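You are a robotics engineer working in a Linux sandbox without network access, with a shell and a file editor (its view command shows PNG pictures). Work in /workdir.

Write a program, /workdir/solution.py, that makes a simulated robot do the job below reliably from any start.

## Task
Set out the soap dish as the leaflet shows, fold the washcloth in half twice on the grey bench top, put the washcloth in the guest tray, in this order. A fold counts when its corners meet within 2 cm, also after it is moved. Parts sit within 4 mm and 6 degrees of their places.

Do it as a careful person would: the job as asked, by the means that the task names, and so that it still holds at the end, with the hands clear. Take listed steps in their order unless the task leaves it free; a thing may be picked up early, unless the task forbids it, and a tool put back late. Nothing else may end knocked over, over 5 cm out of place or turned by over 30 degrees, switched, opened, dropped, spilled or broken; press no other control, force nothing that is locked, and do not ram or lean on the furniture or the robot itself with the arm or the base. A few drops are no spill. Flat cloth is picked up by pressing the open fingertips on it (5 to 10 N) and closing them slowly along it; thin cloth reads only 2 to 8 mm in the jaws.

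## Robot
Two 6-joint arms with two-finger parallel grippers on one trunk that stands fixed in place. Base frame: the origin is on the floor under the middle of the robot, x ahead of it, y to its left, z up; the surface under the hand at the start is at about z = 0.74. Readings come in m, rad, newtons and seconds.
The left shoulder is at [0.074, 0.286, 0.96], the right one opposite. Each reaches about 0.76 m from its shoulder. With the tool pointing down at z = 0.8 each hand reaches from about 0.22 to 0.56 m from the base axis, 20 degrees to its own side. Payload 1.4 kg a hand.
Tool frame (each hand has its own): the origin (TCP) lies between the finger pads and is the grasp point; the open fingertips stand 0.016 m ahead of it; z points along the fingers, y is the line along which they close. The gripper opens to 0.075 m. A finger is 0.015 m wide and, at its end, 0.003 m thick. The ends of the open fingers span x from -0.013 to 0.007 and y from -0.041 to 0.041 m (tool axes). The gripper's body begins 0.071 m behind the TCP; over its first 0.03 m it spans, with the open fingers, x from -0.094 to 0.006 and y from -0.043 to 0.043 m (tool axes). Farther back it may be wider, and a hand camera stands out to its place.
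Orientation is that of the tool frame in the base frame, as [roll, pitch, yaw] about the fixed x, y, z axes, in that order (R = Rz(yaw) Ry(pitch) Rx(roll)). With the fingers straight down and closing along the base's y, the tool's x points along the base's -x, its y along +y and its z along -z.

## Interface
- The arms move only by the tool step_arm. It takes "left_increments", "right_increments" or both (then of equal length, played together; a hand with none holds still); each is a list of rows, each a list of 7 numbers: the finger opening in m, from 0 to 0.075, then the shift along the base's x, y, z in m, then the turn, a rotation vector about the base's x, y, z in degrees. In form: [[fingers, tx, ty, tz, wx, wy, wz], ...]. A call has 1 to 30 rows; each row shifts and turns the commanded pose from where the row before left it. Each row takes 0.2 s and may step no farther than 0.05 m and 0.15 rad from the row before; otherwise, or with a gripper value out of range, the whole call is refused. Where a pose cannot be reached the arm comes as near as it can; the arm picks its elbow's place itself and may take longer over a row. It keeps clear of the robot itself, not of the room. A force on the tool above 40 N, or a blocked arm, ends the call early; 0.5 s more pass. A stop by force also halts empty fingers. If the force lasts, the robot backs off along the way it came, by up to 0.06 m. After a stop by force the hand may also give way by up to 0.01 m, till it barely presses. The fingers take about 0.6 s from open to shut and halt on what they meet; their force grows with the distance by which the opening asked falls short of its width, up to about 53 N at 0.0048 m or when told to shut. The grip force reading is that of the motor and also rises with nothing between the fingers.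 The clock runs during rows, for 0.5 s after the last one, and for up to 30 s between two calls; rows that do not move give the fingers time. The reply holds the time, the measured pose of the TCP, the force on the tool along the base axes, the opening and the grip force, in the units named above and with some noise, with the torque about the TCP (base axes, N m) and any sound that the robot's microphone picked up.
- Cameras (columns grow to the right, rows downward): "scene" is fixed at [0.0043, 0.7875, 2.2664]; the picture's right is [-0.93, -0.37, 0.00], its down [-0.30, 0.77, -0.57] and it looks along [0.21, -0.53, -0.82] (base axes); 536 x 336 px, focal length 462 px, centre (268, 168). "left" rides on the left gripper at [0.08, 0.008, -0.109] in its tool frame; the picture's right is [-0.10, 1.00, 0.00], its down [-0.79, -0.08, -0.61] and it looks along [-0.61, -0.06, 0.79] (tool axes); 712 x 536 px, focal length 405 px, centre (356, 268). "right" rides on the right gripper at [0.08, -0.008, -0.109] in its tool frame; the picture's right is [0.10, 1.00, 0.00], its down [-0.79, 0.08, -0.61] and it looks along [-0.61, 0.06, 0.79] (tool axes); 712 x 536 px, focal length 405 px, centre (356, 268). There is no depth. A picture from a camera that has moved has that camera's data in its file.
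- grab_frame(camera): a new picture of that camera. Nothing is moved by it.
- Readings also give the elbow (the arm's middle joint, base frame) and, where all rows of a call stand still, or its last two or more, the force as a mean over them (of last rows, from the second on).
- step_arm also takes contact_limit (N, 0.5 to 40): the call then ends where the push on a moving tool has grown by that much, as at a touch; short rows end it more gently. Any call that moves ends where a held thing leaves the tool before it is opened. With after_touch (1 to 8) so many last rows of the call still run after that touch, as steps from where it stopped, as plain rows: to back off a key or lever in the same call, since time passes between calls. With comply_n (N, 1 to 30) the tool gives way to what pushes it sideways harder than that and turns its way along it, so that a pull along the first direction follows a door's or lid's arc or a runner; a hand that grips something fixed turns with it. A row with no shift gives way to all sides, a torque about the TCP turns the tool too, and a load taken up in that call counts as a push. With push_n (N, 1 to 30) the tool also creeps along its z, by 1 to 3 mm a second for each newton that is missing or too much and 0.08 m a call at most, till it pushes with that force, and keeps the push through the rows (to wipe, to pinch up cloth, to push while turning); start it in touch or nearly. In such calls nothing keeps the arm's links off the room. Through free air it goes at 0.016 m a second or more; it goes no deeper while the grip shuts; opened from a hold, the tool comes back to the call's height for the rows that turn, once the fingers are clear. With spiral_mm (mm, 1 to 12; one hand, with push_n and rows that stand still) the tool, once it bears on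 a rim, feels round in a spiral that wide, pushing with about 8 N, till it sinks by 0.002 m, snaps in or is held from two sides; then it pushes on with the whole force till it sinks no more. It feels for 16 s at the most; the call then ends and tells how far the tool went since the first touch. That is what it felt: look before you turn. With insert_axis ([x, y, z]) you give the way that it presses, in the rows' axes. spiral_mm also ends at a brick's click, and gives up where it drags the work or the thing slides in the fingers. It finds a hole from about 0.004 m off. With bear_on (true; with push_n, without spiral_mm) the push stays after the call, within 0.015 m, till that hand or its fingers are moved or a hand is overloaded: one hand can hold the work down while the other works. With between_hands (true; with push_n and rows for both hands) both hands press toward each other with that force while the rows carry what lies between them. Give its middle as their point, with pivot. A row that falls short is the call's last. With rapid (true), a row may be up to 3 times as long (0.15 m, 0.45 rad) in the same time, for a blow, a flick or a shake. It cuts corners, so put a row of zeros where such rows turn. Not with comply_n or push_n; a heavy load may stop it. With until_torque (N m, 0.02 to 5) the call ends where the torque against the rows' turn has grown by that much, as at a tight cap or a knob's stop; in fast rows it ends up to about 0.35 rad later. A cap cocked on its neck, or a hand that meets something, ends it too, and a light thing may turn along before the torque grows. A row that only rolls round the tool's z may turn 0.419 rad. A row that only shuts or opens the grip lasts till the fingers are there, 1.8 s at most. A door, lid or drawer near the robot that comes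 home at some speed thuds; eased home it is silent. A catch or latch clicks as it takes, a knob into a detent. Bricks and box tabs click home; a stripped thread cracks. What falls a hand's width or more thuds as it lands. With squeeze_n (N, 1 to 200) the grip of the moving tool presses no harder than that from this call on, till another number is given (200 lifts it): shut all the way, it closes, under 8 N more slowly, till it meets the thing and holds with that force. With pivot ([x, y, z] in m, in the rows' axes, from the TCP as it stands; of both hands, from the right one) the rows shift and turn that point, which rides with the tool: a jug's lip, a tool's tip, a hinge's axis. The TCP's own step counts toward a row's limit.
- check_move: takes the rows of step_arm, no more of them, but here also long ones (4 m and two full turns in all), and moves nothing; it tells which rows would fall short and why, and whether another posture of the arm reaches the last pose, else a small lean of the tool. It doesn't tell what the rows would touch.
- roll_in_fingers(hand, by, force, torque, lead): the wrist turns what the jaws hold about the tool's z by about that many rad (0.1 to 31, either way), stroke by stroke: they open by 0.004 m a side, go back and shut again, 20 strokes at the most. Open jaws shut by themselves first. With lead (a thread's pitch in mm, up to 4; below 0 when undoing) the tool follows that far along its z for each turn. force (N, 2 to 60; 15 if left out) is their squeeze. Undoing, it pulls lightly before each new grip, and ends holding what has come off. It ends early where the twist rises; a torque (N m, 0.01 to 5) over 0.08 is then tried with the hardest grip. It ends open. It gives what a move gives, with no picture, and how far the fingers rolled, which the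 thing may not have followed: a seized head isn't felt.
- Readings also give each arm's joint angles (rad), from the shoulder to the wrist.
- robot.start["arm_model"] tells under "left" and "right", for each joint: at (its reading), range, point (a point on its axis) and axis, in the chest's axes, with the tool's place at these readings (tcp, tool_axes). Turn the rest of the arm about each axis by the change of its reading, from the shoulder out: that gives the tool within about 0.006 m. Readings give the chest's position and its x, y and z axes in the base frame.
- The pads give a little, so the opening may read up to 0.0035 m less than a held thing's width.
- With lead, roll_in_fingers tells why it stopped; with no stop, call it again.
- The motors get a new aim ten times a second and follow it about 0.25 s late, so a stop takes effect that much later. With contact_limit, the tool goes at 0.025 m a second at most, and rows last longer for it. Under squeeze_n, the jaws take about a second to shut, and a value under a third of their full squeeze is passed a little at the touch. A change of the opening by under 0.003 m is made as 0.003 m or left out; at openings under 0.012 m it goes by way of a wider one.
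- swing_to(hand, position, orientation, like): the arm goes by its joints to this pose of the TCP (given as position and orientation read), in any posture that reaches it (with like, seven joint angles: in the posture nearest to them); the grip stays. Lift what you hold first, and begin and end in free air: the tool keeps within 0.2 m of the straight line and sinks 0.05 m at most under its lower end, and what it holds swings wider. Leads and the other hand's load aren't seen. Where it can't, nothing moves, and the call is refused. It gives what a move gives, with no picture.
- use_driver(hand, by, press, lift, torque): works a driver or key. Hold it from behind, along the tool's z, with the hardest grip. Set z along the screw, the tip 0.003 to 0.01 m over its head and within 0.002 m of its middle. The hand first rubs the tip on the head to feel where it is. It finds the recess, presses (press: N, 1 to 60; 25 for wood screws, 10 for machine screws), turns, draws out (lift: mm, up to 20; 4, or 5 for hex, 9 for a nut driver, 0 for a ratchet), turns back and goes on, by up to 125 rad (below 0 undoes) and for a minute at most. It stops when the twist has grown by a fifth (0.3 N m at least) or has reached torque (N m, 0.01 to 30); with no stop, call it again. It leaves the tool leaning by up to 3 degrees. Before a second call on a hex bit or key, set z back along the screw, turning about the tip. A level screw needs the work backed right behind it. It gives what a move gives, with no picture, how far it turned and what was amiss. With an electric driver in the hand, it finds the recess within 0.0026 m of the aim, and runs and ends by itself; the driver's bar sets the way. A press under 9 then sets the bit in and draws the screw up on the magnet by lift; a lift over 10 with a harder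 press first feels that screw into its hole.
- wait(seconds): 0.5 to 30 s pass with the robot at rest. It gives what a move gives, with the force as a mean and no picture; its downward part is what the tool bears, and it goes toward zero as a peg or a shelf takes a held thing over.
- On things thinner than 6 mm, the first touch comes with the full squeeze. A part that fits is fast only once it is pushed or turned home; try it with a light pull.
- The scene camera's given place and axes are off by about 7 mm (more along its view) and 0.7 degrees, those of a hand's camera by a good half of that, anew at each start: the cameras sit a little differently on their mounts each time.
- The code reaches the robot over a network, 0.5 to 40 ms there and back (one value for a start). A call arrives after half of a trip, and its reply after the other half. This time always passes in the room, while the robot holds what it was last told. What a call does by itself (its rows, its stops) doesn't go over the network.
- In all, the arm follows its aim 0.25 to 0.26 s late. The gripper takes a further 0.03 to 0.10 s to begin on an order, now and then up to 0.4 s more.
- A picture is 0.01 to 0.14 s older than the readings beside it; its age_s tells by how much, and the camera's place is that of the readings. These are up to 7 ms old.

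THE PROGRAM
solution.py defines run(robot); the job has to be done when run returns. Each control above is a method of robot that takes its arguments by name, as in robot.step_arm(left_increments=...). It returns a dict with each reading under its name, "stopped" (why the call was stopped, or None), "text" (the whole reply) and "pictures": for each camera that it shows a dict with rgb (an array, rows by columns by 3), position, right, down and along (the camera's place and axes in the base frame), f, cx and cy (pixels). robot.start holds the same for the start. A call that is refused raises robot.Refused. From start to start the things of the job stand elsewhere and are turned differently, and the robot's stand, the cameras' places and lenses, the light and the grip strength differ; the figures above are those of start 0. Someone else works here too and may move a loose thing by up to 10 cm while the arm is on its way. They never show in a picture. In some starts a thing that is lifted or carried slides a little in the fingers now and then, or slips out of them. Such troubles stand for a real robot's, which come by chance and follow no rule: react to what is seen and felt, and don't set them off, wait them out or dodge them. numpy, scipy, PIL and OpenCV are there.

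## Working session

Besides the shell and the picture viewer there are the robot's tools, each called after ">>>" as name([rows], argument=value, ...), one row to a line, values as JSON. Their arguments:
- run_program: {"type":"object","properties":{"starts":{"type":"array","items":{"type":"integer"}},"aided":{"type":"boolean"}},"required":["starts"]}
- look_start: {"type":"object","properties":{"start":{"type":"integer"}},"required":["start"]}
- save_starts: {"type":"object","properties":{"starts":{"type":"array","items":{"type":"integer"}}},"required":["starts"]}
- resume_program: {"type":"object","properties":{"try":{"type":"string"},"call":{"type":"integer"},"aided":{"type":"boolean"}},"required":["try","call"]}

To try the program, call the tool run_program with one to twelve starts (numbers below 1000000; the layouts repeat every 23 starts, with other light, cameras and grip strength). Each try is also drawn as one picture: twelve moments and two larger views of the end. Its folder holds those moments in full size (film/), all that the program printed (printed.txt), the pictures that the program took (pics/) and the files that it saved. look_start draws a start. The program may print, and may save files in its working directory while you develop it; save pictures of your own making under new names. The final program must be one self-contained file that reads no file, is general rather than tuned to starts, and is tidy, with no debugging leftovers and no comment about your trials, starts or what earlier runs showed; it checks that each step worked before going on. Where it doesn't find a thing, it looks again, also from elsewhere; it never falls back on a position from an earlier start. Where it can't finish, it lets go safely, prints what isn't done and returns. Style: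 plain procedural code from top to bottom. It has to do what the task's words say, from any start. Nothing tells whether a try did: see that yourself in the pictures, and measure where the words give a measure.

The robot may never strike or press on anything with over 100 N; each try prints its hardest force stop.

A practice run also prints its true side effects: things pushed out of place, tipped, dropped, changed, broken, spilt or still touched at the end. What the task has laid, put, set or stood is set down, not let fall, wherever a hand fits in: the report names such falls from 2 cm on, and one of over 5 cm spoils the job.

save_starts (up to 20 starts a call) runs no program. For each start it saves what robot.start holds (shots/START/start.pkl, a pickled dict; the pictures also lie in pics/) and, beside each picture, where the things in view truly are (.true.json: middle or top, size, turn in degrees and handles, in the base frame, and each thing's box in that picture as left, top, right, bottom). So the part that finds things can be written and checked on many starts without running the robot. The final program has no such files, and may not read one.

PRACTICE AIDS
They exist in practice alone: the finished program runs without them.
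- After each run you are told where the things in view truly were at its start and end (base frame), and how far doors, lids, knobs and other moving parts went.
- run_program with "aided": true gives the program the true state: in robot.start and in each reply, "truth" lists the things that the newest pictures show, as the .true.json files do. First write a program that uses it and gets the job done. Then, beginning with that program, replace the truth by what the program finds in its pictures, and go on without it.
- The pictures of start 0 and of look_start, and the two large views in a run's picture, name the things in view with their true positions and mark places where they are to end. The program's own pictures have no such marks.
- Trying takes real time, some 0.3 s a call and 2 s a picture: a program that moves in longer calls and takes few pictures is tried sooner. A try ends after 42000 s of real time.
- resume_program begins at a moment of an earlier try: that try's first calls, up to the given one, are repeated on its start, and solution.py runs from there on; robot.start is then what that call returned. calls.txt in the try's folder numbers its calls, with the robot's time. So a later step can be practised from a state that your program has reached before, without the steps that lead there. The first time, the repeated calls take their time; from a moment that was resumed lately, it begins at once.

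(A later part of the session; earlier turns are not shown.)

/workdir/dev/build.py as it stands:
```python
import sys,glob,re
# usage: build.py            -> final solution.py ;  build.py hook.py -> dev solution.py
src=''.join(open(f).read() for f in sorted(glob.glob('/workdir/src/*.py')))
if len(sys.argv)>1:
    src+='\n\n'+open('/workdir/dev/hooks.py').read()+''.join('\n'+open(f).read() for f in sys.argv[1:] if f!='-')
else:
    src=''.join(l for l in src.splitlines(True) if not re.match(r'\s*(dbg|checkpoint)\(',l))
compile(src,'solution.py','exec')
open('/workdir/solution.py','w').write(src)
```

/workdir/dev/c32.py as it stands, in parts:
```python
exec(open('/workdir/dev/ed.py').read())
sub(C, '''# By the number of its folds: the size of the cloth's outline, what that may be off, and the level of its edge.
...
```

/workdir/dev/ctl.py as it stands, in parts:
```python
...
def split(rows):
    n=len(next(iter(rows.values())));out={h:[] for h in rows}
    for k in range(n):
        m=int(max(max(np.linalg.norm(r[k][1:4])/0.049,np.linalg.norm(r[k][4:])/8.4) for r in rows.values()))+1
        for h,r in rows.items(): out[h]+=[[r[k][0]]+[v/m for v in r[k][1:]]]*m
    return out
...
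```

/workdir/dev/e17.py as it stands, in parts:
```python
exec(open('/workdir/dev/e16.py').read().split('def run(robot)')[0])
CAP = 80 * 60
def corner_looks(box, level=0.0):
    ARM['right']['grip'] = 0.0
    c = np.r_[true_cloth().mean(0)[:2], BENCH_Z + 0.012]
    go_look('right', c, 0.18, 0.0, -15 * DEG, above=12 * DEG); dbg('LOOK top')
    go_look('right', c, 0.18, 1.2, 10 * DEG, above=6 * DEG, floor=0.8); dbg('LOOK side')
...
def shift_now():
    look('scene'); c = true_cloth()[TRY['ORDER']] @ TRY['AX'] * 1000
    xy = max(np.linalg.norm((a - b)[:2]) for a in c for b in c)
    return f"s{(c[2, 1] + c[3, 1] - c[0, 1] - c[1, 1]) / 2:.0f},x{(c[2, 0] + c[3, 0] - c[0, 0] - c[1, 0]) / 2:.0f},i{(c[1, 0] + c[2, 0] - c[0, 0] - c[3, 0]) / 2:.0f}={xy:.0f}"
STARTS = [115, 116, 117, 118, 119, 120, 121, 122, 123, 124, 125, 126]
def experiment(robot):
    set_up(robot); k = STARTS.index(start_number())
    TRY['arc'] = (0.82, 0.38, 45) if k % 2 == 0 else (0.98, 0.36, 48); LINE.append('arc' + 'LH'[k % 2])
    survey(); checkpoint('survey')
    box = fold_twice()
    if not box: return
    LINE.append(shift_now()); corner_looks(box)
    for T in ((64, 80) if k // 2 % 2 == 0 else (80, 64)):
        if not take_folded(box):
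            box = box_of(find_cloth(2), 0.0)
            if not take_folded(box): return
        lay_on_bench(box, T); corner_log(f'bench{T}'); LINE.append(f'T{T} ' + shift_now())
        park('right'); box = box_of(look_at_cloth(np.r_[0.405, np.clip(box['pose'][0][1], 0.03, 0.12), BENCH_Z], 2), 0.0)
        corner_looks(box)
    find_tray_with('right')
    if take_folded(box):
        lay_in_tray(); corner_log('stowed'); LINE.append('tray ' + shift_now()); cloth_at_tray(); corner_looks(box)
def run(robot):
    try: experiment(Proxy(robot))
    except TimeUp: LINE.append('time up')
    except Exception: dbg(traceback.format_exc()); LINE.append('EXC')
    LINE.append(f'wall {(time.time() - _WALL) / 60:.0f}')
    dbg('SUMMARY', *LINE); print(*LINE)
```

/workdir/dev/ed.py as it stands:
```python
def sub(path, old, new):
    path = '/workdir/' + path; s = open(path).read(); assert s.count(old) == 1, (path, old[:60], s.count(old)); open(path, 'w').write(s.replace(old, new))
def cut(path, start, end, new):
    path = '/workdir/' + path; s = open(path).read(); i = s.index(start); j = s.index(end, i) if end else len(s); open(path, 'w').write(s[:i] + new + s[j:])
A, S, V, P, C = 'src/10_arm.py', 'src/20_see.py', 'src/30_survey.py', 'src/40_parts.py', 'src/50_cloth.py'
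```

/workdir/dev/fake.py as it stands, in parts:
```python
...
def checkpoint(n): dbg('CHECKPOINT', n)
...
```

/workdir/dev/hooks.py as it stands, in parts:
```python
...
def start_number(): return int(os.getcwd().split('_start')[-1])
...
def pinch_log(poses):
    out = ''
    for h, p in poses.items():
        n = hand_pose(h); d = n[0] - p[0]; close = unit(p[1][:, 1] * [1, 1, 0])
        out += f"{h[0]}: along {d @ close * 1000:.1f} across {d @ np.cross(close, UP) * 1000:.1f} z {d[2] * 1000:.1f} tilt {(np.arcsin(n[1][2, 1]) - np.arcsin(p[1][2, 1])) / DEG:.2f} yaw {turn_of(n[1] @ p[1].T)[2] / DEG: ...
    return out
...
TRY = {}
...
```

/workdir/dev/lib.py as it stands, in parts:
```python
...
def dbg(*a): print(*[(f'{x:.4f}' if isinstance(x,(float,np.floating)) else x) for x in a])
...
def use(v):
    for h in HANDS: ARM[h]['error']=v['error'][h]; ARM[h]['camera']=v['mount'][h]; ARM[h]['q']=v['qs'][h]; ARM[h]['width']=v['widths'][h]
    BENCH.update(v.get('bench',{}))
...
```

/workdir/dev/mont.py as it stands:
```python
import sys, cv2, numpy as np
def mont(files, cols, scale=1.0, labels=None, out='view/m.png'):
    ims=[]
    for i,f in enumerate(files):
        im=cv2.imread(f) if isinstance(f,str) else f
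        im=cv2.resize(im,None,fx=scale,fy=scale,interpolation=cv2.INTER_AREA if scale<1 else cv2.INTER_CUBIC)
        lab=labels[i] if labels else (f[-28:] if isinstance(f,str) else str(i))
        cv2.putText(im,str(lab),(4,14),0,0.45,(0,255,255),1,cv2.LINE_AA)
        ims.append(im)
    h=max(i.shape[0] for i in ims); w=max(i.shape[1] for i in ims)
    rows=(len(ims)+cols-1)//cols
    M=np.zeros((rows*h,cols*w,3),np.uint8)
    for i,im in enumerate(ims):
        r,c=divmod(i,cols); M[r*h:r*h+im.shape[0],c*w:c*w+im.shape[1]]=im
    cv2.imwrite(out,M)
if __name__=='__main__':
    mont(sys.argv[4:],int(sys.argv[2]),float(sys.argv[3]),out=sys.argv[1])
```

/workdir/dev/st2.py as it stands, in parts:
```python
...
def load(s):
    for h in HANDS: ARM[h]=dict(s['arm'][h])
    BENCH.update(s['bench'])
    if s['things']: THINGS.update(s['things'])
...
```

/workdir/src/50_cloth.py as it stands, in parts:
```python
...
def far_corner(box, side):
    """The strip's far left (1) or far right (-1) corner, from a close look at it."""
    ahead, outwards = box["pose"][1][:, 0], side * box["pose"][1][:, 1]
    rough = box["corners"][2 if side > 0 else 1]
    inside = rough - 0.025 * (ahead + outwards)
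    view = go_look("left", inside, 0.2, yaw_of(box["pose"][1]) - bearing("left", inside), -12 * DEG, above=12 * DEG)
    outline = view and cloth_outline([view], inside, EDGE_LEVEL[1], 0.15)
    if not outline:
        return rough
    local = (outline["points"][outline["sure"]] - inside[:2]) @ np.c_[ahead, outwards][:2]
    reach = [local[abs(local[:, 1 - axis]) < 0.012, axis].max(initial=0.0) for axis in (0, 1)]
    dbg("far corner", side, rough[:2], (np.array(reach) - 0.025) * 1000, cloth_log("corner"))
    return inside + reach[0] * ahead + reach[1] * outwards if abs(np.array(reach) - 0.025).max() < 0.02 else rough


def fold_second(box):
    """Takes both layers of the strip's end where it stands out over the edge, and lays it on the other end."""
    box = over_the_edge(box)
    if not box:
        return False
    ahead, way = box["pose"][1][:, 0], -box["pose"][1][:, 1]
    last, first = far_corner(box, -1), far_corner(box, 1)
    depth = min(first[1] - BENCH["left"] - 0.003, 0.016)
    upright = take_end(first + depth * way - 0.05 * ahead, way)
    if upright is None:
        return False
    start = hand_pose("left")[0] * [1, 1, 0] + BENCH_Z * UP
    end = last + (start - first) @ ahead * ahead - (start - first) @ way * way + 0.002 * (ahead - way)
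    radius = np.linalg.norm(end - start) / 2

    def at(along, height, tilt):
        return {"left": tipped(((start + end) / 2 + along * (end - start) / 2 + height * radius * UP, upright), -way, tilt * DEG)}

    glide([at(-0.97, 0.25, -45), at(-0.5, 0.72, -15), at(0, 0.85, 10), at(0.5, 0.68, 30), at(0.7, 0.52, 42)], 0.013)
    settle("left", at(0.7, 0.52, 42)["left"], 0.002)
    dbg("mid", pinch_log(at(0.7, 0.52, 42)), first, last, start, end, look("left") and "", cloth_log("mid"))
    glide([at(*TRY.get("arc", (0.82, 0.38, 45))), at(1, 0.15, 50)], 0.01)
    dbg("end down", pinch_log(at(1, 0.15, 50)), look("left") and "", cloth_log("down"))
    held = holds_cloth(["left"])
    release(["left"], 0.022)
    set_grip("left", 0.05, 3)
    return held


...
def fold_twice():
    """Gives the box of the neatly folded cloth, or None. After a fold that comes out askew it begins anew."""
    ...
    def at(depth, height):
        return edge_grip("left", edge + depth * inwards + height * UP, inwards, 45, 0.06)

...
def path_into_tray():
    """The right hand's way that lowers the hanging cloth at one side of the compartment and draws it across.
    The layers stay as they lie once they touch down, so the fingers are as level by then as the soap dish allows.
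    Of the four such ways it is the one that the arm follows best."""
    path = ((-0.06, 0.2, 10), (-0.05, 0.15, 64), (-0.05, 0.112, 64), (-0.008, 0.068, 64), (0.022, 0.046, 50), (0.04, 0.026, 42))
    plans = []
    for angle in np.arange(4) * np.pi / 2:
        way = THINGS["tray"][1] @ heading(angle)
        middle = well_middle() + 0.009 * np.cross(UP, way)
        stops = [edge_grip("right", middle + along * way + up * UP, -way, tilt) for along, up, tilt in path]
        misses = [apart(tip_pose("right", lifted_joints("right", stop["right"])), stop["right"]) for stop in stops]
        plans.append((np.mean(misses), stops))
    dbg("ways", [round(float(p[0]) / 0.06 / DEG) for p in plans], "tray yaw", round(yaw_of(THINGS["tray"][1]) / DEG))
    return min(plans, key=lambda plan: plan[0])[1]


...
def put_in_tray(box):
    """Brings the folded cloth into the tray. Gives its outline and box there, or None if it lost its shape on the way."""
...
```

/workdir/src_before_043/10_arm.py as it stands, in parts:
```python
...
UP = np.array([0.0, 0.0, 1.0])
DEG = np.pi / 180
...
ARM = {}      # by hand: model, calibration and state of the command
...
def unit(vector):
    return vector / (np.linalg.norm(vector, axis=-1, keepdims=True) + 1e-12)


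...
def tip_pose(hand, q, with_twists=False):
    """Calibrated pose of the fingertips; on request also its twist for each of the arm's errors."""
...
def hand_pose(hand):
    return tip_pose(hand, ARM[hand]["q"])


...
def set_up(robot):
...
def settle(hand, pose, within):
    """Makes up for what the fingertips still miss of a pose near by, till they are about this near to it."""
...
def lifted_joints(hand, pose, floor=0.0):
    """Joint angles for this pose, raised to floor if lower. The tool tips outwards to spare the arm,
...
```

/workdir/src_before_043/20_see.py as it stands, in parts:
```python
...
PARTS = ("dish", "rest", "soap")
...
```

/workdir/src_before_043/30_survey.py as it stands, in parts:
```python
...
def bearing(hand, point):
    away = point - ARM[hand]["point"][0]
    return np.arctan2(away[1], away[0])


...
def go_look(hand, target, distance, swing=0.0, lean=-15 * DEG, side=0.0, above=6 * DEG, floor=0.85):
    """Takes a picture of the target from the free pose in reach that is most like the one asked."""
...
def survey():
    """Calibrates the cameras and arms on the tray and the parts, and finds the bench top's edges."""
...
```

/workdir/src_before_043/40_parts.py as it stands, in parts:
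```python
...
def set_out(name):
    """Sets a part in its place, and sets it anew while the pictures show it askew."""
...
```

```bash
cd /workdir/dev; cat > f7.py <<'E'
from lib import *
import re,ast
for d in sorted(glob.glob(f'/workdir/runs/{sys.argv[1]}_start*')):
    L=open(d+'/dbg.txt').read().split('\n'); rows={}
    for l in L:
        m=re.match(r'\[(\d+)\] CLOTH (gripped|short|down|look 2) (\[\[.*?\]\])',l)
        if m and m[2] not in rows: rows[m[2]]=(int(m[1]),np.array(ast.literal_eval(m[3])))
        if 'CHECKPOINT quarter' in l: break
    if 'look 2' not in rows or 'gripped' not in rows: continue
    arm,vs=pickle.load(open(d+'/views.pkl','rb')); ARM.update(arm)
    o=np.argsort(rows['look 2'][1][:,2]); f=rows['look 2'][1][o]
    def tips(n):
        v=[v for v in vs if v['n']<=n][-1]; use(v); p=tip_pose('left',v['qs']['left']); nrm=p[1][:,1]
        line=unit(np.cross(nrm,UP)); line*=np.sign(line[0])
        return f"y{p[0][1]*1000:4.0f} plane yaw {np.arctan2(line[1],line[0])/DEG:4.0f} tilt {np.arcsin(abs(nrm[2]))/DEG:3.0f} x-axis {(-p[1][:,0]).round(2)} q {v['qs']['left'][2:].round(2)}"
    print(d[-12:],tips(rows['gripped'][0])[:60],'|',tips(rows.get('short',rows['down'])[0]),f"dx {f[2:,0].max()-f[:2,0].max()} s {(f[2:,1].sum()-f[:2,1].sum())/2}")
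print(ARM['left']['range'])
E
python3 f7.py '04[12]'; grep -B1 -A12 "^def view_pose" ../src/*.py -h
```

```text
/041_start70 y 257 plane yaw   -1 tilt  57 x-axis [0.99 0.12 0.09] q [ 1. | y   8 plane yaw   14 tilt  29 x-axis [ 0.86 -0.08  0.51] q [0.86 1.26 2.33 1.13] dx -7 s -12.0
/041_start72 y 305 plane yaw   -1 tilt  56 x-axis [0.99 0.14 0.11] q [ 1. | y  56 plane yaw   12 tilt  38 x-axis [ 0.91 -0.11  0.39] q [0.83 1.4  2.32 0.98] dx -5 s -7.0
/041_start74 y 400 plane yaw   -0 tilt  56 x-axis [0.94 0.28 0.19] q [ 1. | y 150 plane yaw   -1 tilt  50 x-axis [ 0.93 -0.3   0.23] q [1.27 1.08 2.41 0.6 ] dx -32 s 16.0
/041_start76 y 352 plane yaw    0 tilt  55 x-axis [0.99 0.14 0.09] q [ 1. | y 102 plane yaw    8 tilt  45 x-axis [ 0.96 -0.13  0.26] q [0.84 1.5  2.36 0.93] dx 4 s -4.0
/041_start77 y 314 plane yaw   -0 tilt  56 x-axis [0.98 0.15 0.11] q [ 1. | y  66 plane yaw   11 tilt  39 x-axis [ 0.93 -0.12  0.36] q [0.88 1.36 2.33 1.03] dx -2 s 2.5
/041_start79 y 303 plane yaw   -1 tilt  56 x-axis [0.99 0.12 0.09] q [ 1. | y  52 plane yaw   12 tilt  37 x-axis [ 0.91 -0.12  0.4 ] q [0.84 1.38 2.37 0.96] dx 1 s -10.5
/041_start80 y 256 plane yaw   -0 tilt  56 x-axis [0.98 0.14 0.1 ] q [ 1. | y   4 plane yaw   15 tilt  27 x-axis [ 0.84 -0.05  0.53] q [0.88 1.2  2.36 1.07] dx -12 s -5.0
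/041_start83 y 307 plane yaw    2 tilt  57 x-axis [0.99 0.14 0.07] q [ 1. | y  61 plane yaw   10 tilt  39 x-axis [ 0.93 -0.12  0.35] q [0.85 1.36 2.33 0.96] dx -14 s 14.0
/041_start85 y 350 plane yaw   -3 tilt  56 x-axis [0.99 0.12 0.11] q [ 1. | y  99 plane yaw    5 tilt  46 x-axis [ 0.95 -0.17  0.25] q [0.86 1.39 2.36 0.82] dx -5 s -1.5
/041_start87 y 312 plane yaw   -1 tilt  55 x-axis [0.99 0.12 0.1 ] q [ 1. | y  59 plane yaw   12 tilt  37 x-axis [ 0.9  -0.13  0.41] q [0.85 1.33 2.31 0.98] dx -6 s 3.0
/041_start89 y 307 plane yaw   -1 tilt  57 x-axis [0.99 0.13 0.1 ] q [ 1. | y  56 plane yaw    9 tilt  40 x-axis [ 0.93 -0.14  0.35] q [0.84 1.33 2.31 0.94] dx -10 s -29.5
042_start101 y 403 plane yaw    1 tilt  57 x-axis [0.94 0.3  0.19] q [ 1. | y 161 plane yaw    0 tilt  49 x-axis [ 0.94 -0.26  0.22] q [1.25 1.06 2.43 0.55] dx 4 s 2.0
042_start104 y 365 plane yaw    0 tilt  56 x-axis [0.99 0.14 0.1 ] q [ 1. | y 118 plane yaw    3 tilt  47 x-axis [ 0.97 -0.16  0.2 ] q [0.86 1.4  2.3  0.85] dx 5 s 6.5
042_start105 y 260 plane yaw   -2 tilt  56 x-axis [0.99 0.12 0.11] q [ 1. | y  18 plane yaw   15 tilt  30 x-axis [ 0.85 -0.08  0.52] q [0.87 1.21 2.35 1.1 ] dx -1 s 4.0
042_start107 y 263 plane yaw   -2 tilt  56 x-axis [0.98 0.14 0.11] q [ 1. | y  24 plane yaw   15 tilt  30 x-axis [ 0.86 -0.08  0.51] q [0.89 1.26 2.32 1.02] dx 2 s 5.0
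042_start109 y 262 plane yaw   -0 tilt  55 x-axis [0.99 0.14 0.1 ] q [ 1. | y  13 plane yaw   15 tilt  29 x-axis [ 0.86 -0.06  0.51] q [0.83 1.23 2.3  1.02] dx -10 s 2.0
042_start111 y 357 plane yaw   -0 tilt  57 x-axis [0.98 0.15 0.1 ] q [ 1. | y 110 plane yaw    5 tilt  46 x-axis [ 0.96 -0.15  0.22] q [0.84 1.4  2.33 0.86] dx -8 s -22.5
042_start114 y 411 plane yaw    0 tilt  57 x-axis [0.94 0.28 0.18] q [ 1. | y 164 plane yaw   -1 tilt  49 x-axis [ 0.93 -0.28  0.23] q [1.34 0.95 2.43 0.66] dx -1 s 0.0
/042_start90 y 356 plane yaw    2 tilt  57 x-axis [0.99 0.15 0.08] q [ 1. | y 110 plane yaw    6 tilt  45 x-axis [ 0.96 -0.14  0.24] q [0.85 1.4  2.33 0.88] dx 2 s -7.5
/042_start92 y 306 plane yaw    1 tilt  57 x-axis [0.99 0.14 0.08] q [ 1. | y  66 plane yaw   11 tilt  40 x-axis [ 0.92 -0.12  0.36] q [0.86 1.38 2.29 0.9 ] dx 7 s 4.0
/042_start94 y 300 plane yaw   -1 tilt  56 x-axis [0.99 0.14 0.1 ] q [ 1. | y  60 plane yaw   12 tilt  38 x-axis [ 0.91 -0.13  0.39] q [0.86 1.38 2.36 0.95] dx -11 s -1.5
/042_start98 y 355 plane yaw    1 tilt  56 x-axis [0.98 0.16 0.1 ] q [ 1. | y 106 plane yaw    9 tilt  44 x-axis [ 0.96 -0.11  0.27] q [0.86 1.43 2.34 0.86] dx -6 s 1.0
[[-2.5656  3.0019]
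 [-1.5029  2.0265]
 [ 0.69    3.0263]
 [-1.5139  1.5139]
 [ 0.0559  3.0857]
 [-2.0375  2.0375]]

def view_pose(hand, target, distance, axes, above):
    """The pose from which the camera sees the target at this angle above its axis."""
    place, camera_axes = ARM[hand]["camera"]
    return target - axes @ (distance * camera_axes @ [0, -np.sin(above), np.cos(above)] + place), axes


def go_look(hand, target, distance, swing=0.0, lean=-15 * DEG, side=0.0, above=6 * DEG, floor=0.85):
    """Takes a picture of the target from the free pose in reach that is most like the one asked."""
    park(OTHER[hand])
    costs, poses = [], []
    for farther in (0, -0.03, 0.04, 0.08, 0.13, 0.2, 0.3):
        for share in (1, 0.75, 0.5, 0.25, 0):
            for more in np.arange(-20, 56, 5) * DEG:
```

```bash
cd /workdir; python3 - <<'E'
exec(open('/workdir/dev/ed.py').read())
sub(C,'''    settle("left", at(0.7, 0.52, 42)["left"], 0.002)
    dbg("mid", pinch_log(at(0.7, 0.52, 42)),''','''    settle("left", tip_pose("left", lifted_joints("left", at(0.7, 0.52, 42)["left"])), 0.002)
    dbg("mid", (hand_pose("left")[0] - at(0.7, 0.52, 42)["left"][0]) * 1000,''')
sub(C,'''dbg("end down", pinch_log(at(1, 0.15, 50)),''','''dbg("end down", (hand_pose("left")[0] - at(1, 0.15, 50)["left"][0]) * 1000,''')
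E
python3 dev/build.py - && cd dev && python3 fake.py 032_start61 "
F.poly=rect(np.array([0.4,0.14,0.74]),0.139,0.278); box=box_of(look_at_cloth(np.array([0.4,0.14,0.74]),1))
_co=cloth_outline
def cloth_outline(v,*a):
    o=_co(v,*a); im=v[0]['rgb'].copy(); im[v[0]['blind']]//=2
    u=project(v[0],np.c_[o['points'],np.full(len(o['points']),0.746)])
    for p,s in zip(u,o['sure']): cv2.circle(im,tuple(p.round().astype(int).tolist()),1,(0,0,255) if s else (255,0,0),-1)
    cv2.imwrite('/workdir/view/m.png',im); print(ps(v[0]['pose']),ps(v[0]['hand']),o['sure'].mean(),o['points'].min(0),o['points'].max(0)); return o
print(far_corner(box,-1))" 2>&1 | tail -5; grep "far corner" /tmp/fake_start0/dbg.txt
```

```text
(0.3297 0.0387 0.9963 | 84.8) (0.4027 0.0337 0.8753 | -179.7) 0.41778523489932884 [0.338  0.0007] [0.468  0.1767]
[0.4672 0.0028 0.74  ]
time 28.499999999999996 calls 326 cpu 1.160486645
[326] far corner -1 [0.4672 0.0028] [-25.       1.0683] 
```

View /workdir/view/m.png

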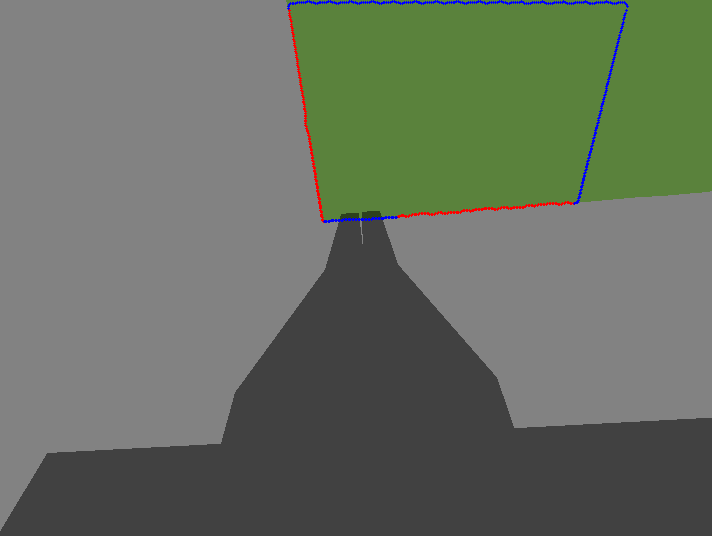

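```bash
cd /workdir; python3 - <<'E'
exec(open('/workdir/dev/ed.py').read())
sub(C,'''bearing("left", inside), -12 * DEG, above=12 * DEG)''','''bearing("left", inside), -12 * DEG, above=22 * DEG)''')
sub(C,'go_look("left", inside, 0.2,','go_look("left", inside, 0.24,')
s=open('/workdir/dev/e17.py').read()
i=s.index('def experiment'); j=s.index('def run(robot)')
s=s[:i]+'''def experiment(robot):
    set_up(robot); k = STARTS.index(start_number())
    TRY['arc'] = (0.82, 0.38, 45) if k % 2 == 0 else (0.98, 0.36, 48); LINE.append('arc' + 'LH'[k % 2])
    TRY['T'] = 64 if k // 2 % 2 == 0 else 76
    survey(); checkpoint('survey')
    for name in PARTS:
        if not set_out(name): LINE.append('no ' + name); return
        checkpoint(name)
    checkpoint('parts')
    box = fold_twice()
    if not box: return
    LINE.append(shift_now()); corner_looks(box)
    stowed = put_in_tray(box); checkpoint('stowed'); LINE.append(f"T{TRY['T']} " + shift_now()); corner_looks(box)
'''+s[j:]
s=s.replace('CAP = 80 * 60','CAP = 84 * 60')
open('/workdir/dev/e17.py','w').write(s)
sub(C,'''    path = ((-0.06, 0.2, 10), (-0.05, 0.15, 64), (-0.05, 0.112, 64), (-0.008, 0.068, 64), (0.022, 0.046, 50), (0.04, 0.026, 42))
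''','''    T = TRY.get("T", 64)
    path = ((-0.06, 0.2, 10), (-0.05, 0.15, T), (-0.05, 0.112, T), (-0.028, 0.088, T), (-0.006, 0.068, 62), (0.022, 0.046, 50), (0.04, 0.026, 42))
''')
E
python3 dev/build.py - && cd dev && for r in 032_start61 042_start105 042_start114 042_start92; do python3 fake.py $r "SHUT[0]=0.008; TRY['T']=76; b=fold_twice(); print(put_in_tray(b) is not None)" 2>&1 | tail -2; awk '/far corner/{f=1} f' /tmp/fake_start0/dbg.txt | grep "far corner\|mid\|down\|GLIDE\|STAND\|WRIST\|ways"  | cut -c1-150 | head -12; done
```

```text
True
time 352.7999999999999 calls 486 cpu 4.629236724
[418] far corner -1 [0.4691 0.005 ] [0.0028 1.0028] 
[421] far corner 1 [0.4693 0.2798] [0.0028 1.0028] 
[427]   GLIDE left (0.4208 0.0584 0.8032 | 173.3) short 0 tip 15
[428] mid [ 0.0351 -0.063   0.012 ] [0.4693 0.2808 0.74  ] [0.4691 0.004  0.74  ] [0.4192 0.2649 0.74  ] [0.421 0.022 0.74 ]  
[429]   GLIDE left (0.4210 0.0220 0.7582 | 172.3) short 0 tip 30
[430] end down [ 0.0241 -0.059   0.0178]  
[432]   GLIDE left (0.3891 -0.0156 0.8182 | 178.0) short 0 tip 6
[472]   GLIDE right (0.4049 0.0913 0.9450 | -179.7) short 0 tip 14
[473] ways [50, 2, 54, 48] tray yaw 106
[475]   GLIDE right (0.6074 -0.3168 0.9450 | 105.9) short 0 tip 12
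True
time 351.2999999999999 calls 456 cpu 4.270621724
[389] far corner -1 [0.4695 0.0054] [0.0205 2.0101] 
[392] far corner 1 [0.4688 0.28  ] [0.9035 1.0413] 
[398]   GLIDE left (0.4212 0.0577 0.8034 | 173.5) short 0 tip 14
[399] mid [ 0.0832 -0.1308 -0.1274] [0.4697 0.2811 0.74  ] [0.4695 0.0034 0.74  ] [0.4198 0.265  0.74  ] [0.4214 0.0212 0.74  ]  
[400]   GLIDE left (0.4214 0.0212 0.7583 | 172.5) short 0 tip 29
[401] end down [ 0.0751 -0.1045 -0.0918]  
[403]   GLIDE left (0.3901 -0.0168 0.8182 | 178.0) short 0 tip 6
[443]   GLIDE right (0.4042 0.0919 0.9450 | 179.9) short 0 tip 15
[444] ways [0, 31, 33, 14] tray yaw -130
True
time 753.7000000000012 calls 774 cpu 9.846323447
[521] far corner -1 [0.469  0.1547] [0.0053 1.0053] 
[524] far corner 1 [0.469  0.4292] [1.0007 2.0052] 
[531] mid [ 0.0717 -0.0513 -0.0753] [0.47   0.4312 0.74  ] [0.469  0.1537 0.74  ] [0.42   0.4151 0.74  ] [0.421  0.1718 0.74  ]  
[533] end down [ 0.0578 -0.0455 -0.0646]  
[555]   GLIDE left (0.4527 0.1697 1.0850 | -90.0) short 0 tip 18
[556]   GLIDE left (0.5402 -0.0305 1.1100 | 130.0) short 0 tip 47
[613] far corner -1 [0.4689 0.1544] [0.0257 1.0257] 
[616] far corner 1 [0.469  0.4293] [1.0211 2.0233] 
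[623] mid [ 0.0716 -0.0514 -0.0755] [0.4701 0.4313 0.74  ] [0.4689 0.1534 0.74  ] [0.42   0.4153 0.74  ] [0.421  0.1716 0.74  ]  
[625] end down [ 0.0577 -0.0455 -0.0647]  
[647]   GLIDE left (0.4527 0.1697 1.0850 | -90.0) short 0 tip 18
[648]   GLIDE left (0.5402 -0.0305 1.1100 | 130.0) short 0 tip 47
True
time 345.7999999999998 calls 482 cpu 4.069706007
[414] far corner -1 [0.4686 0.0512] [0.001  1.9998] 
[417] far corner 1 [0.4688 0.3261] [0.8822 1.001 ] 
[424] mid [-0.0159 -0.0717 -0.067 ] [0.4697 0.3271 0.74  ] [0.4686 0.0492 0.74  ] [0.4197 0.3111 0.74  ] [0.4206 0.0673 0.74  ]  
[425]   GLIDE left (0.4206 0.0673 0.7583 | 172.3) short 0 tip 17
[426] end down [-0.0059 -0.0648 -0.0519]  
[428]   GLIDE left (0.3967 0.0219 0.8182 | 174.2) short 0 tip 9
[468]   GLIDE right (0.4024 0.1360 0.9450 | 180.0) short 0 tip 21
[469] ways [41, 40, 49, 0] tray yaw -57
```

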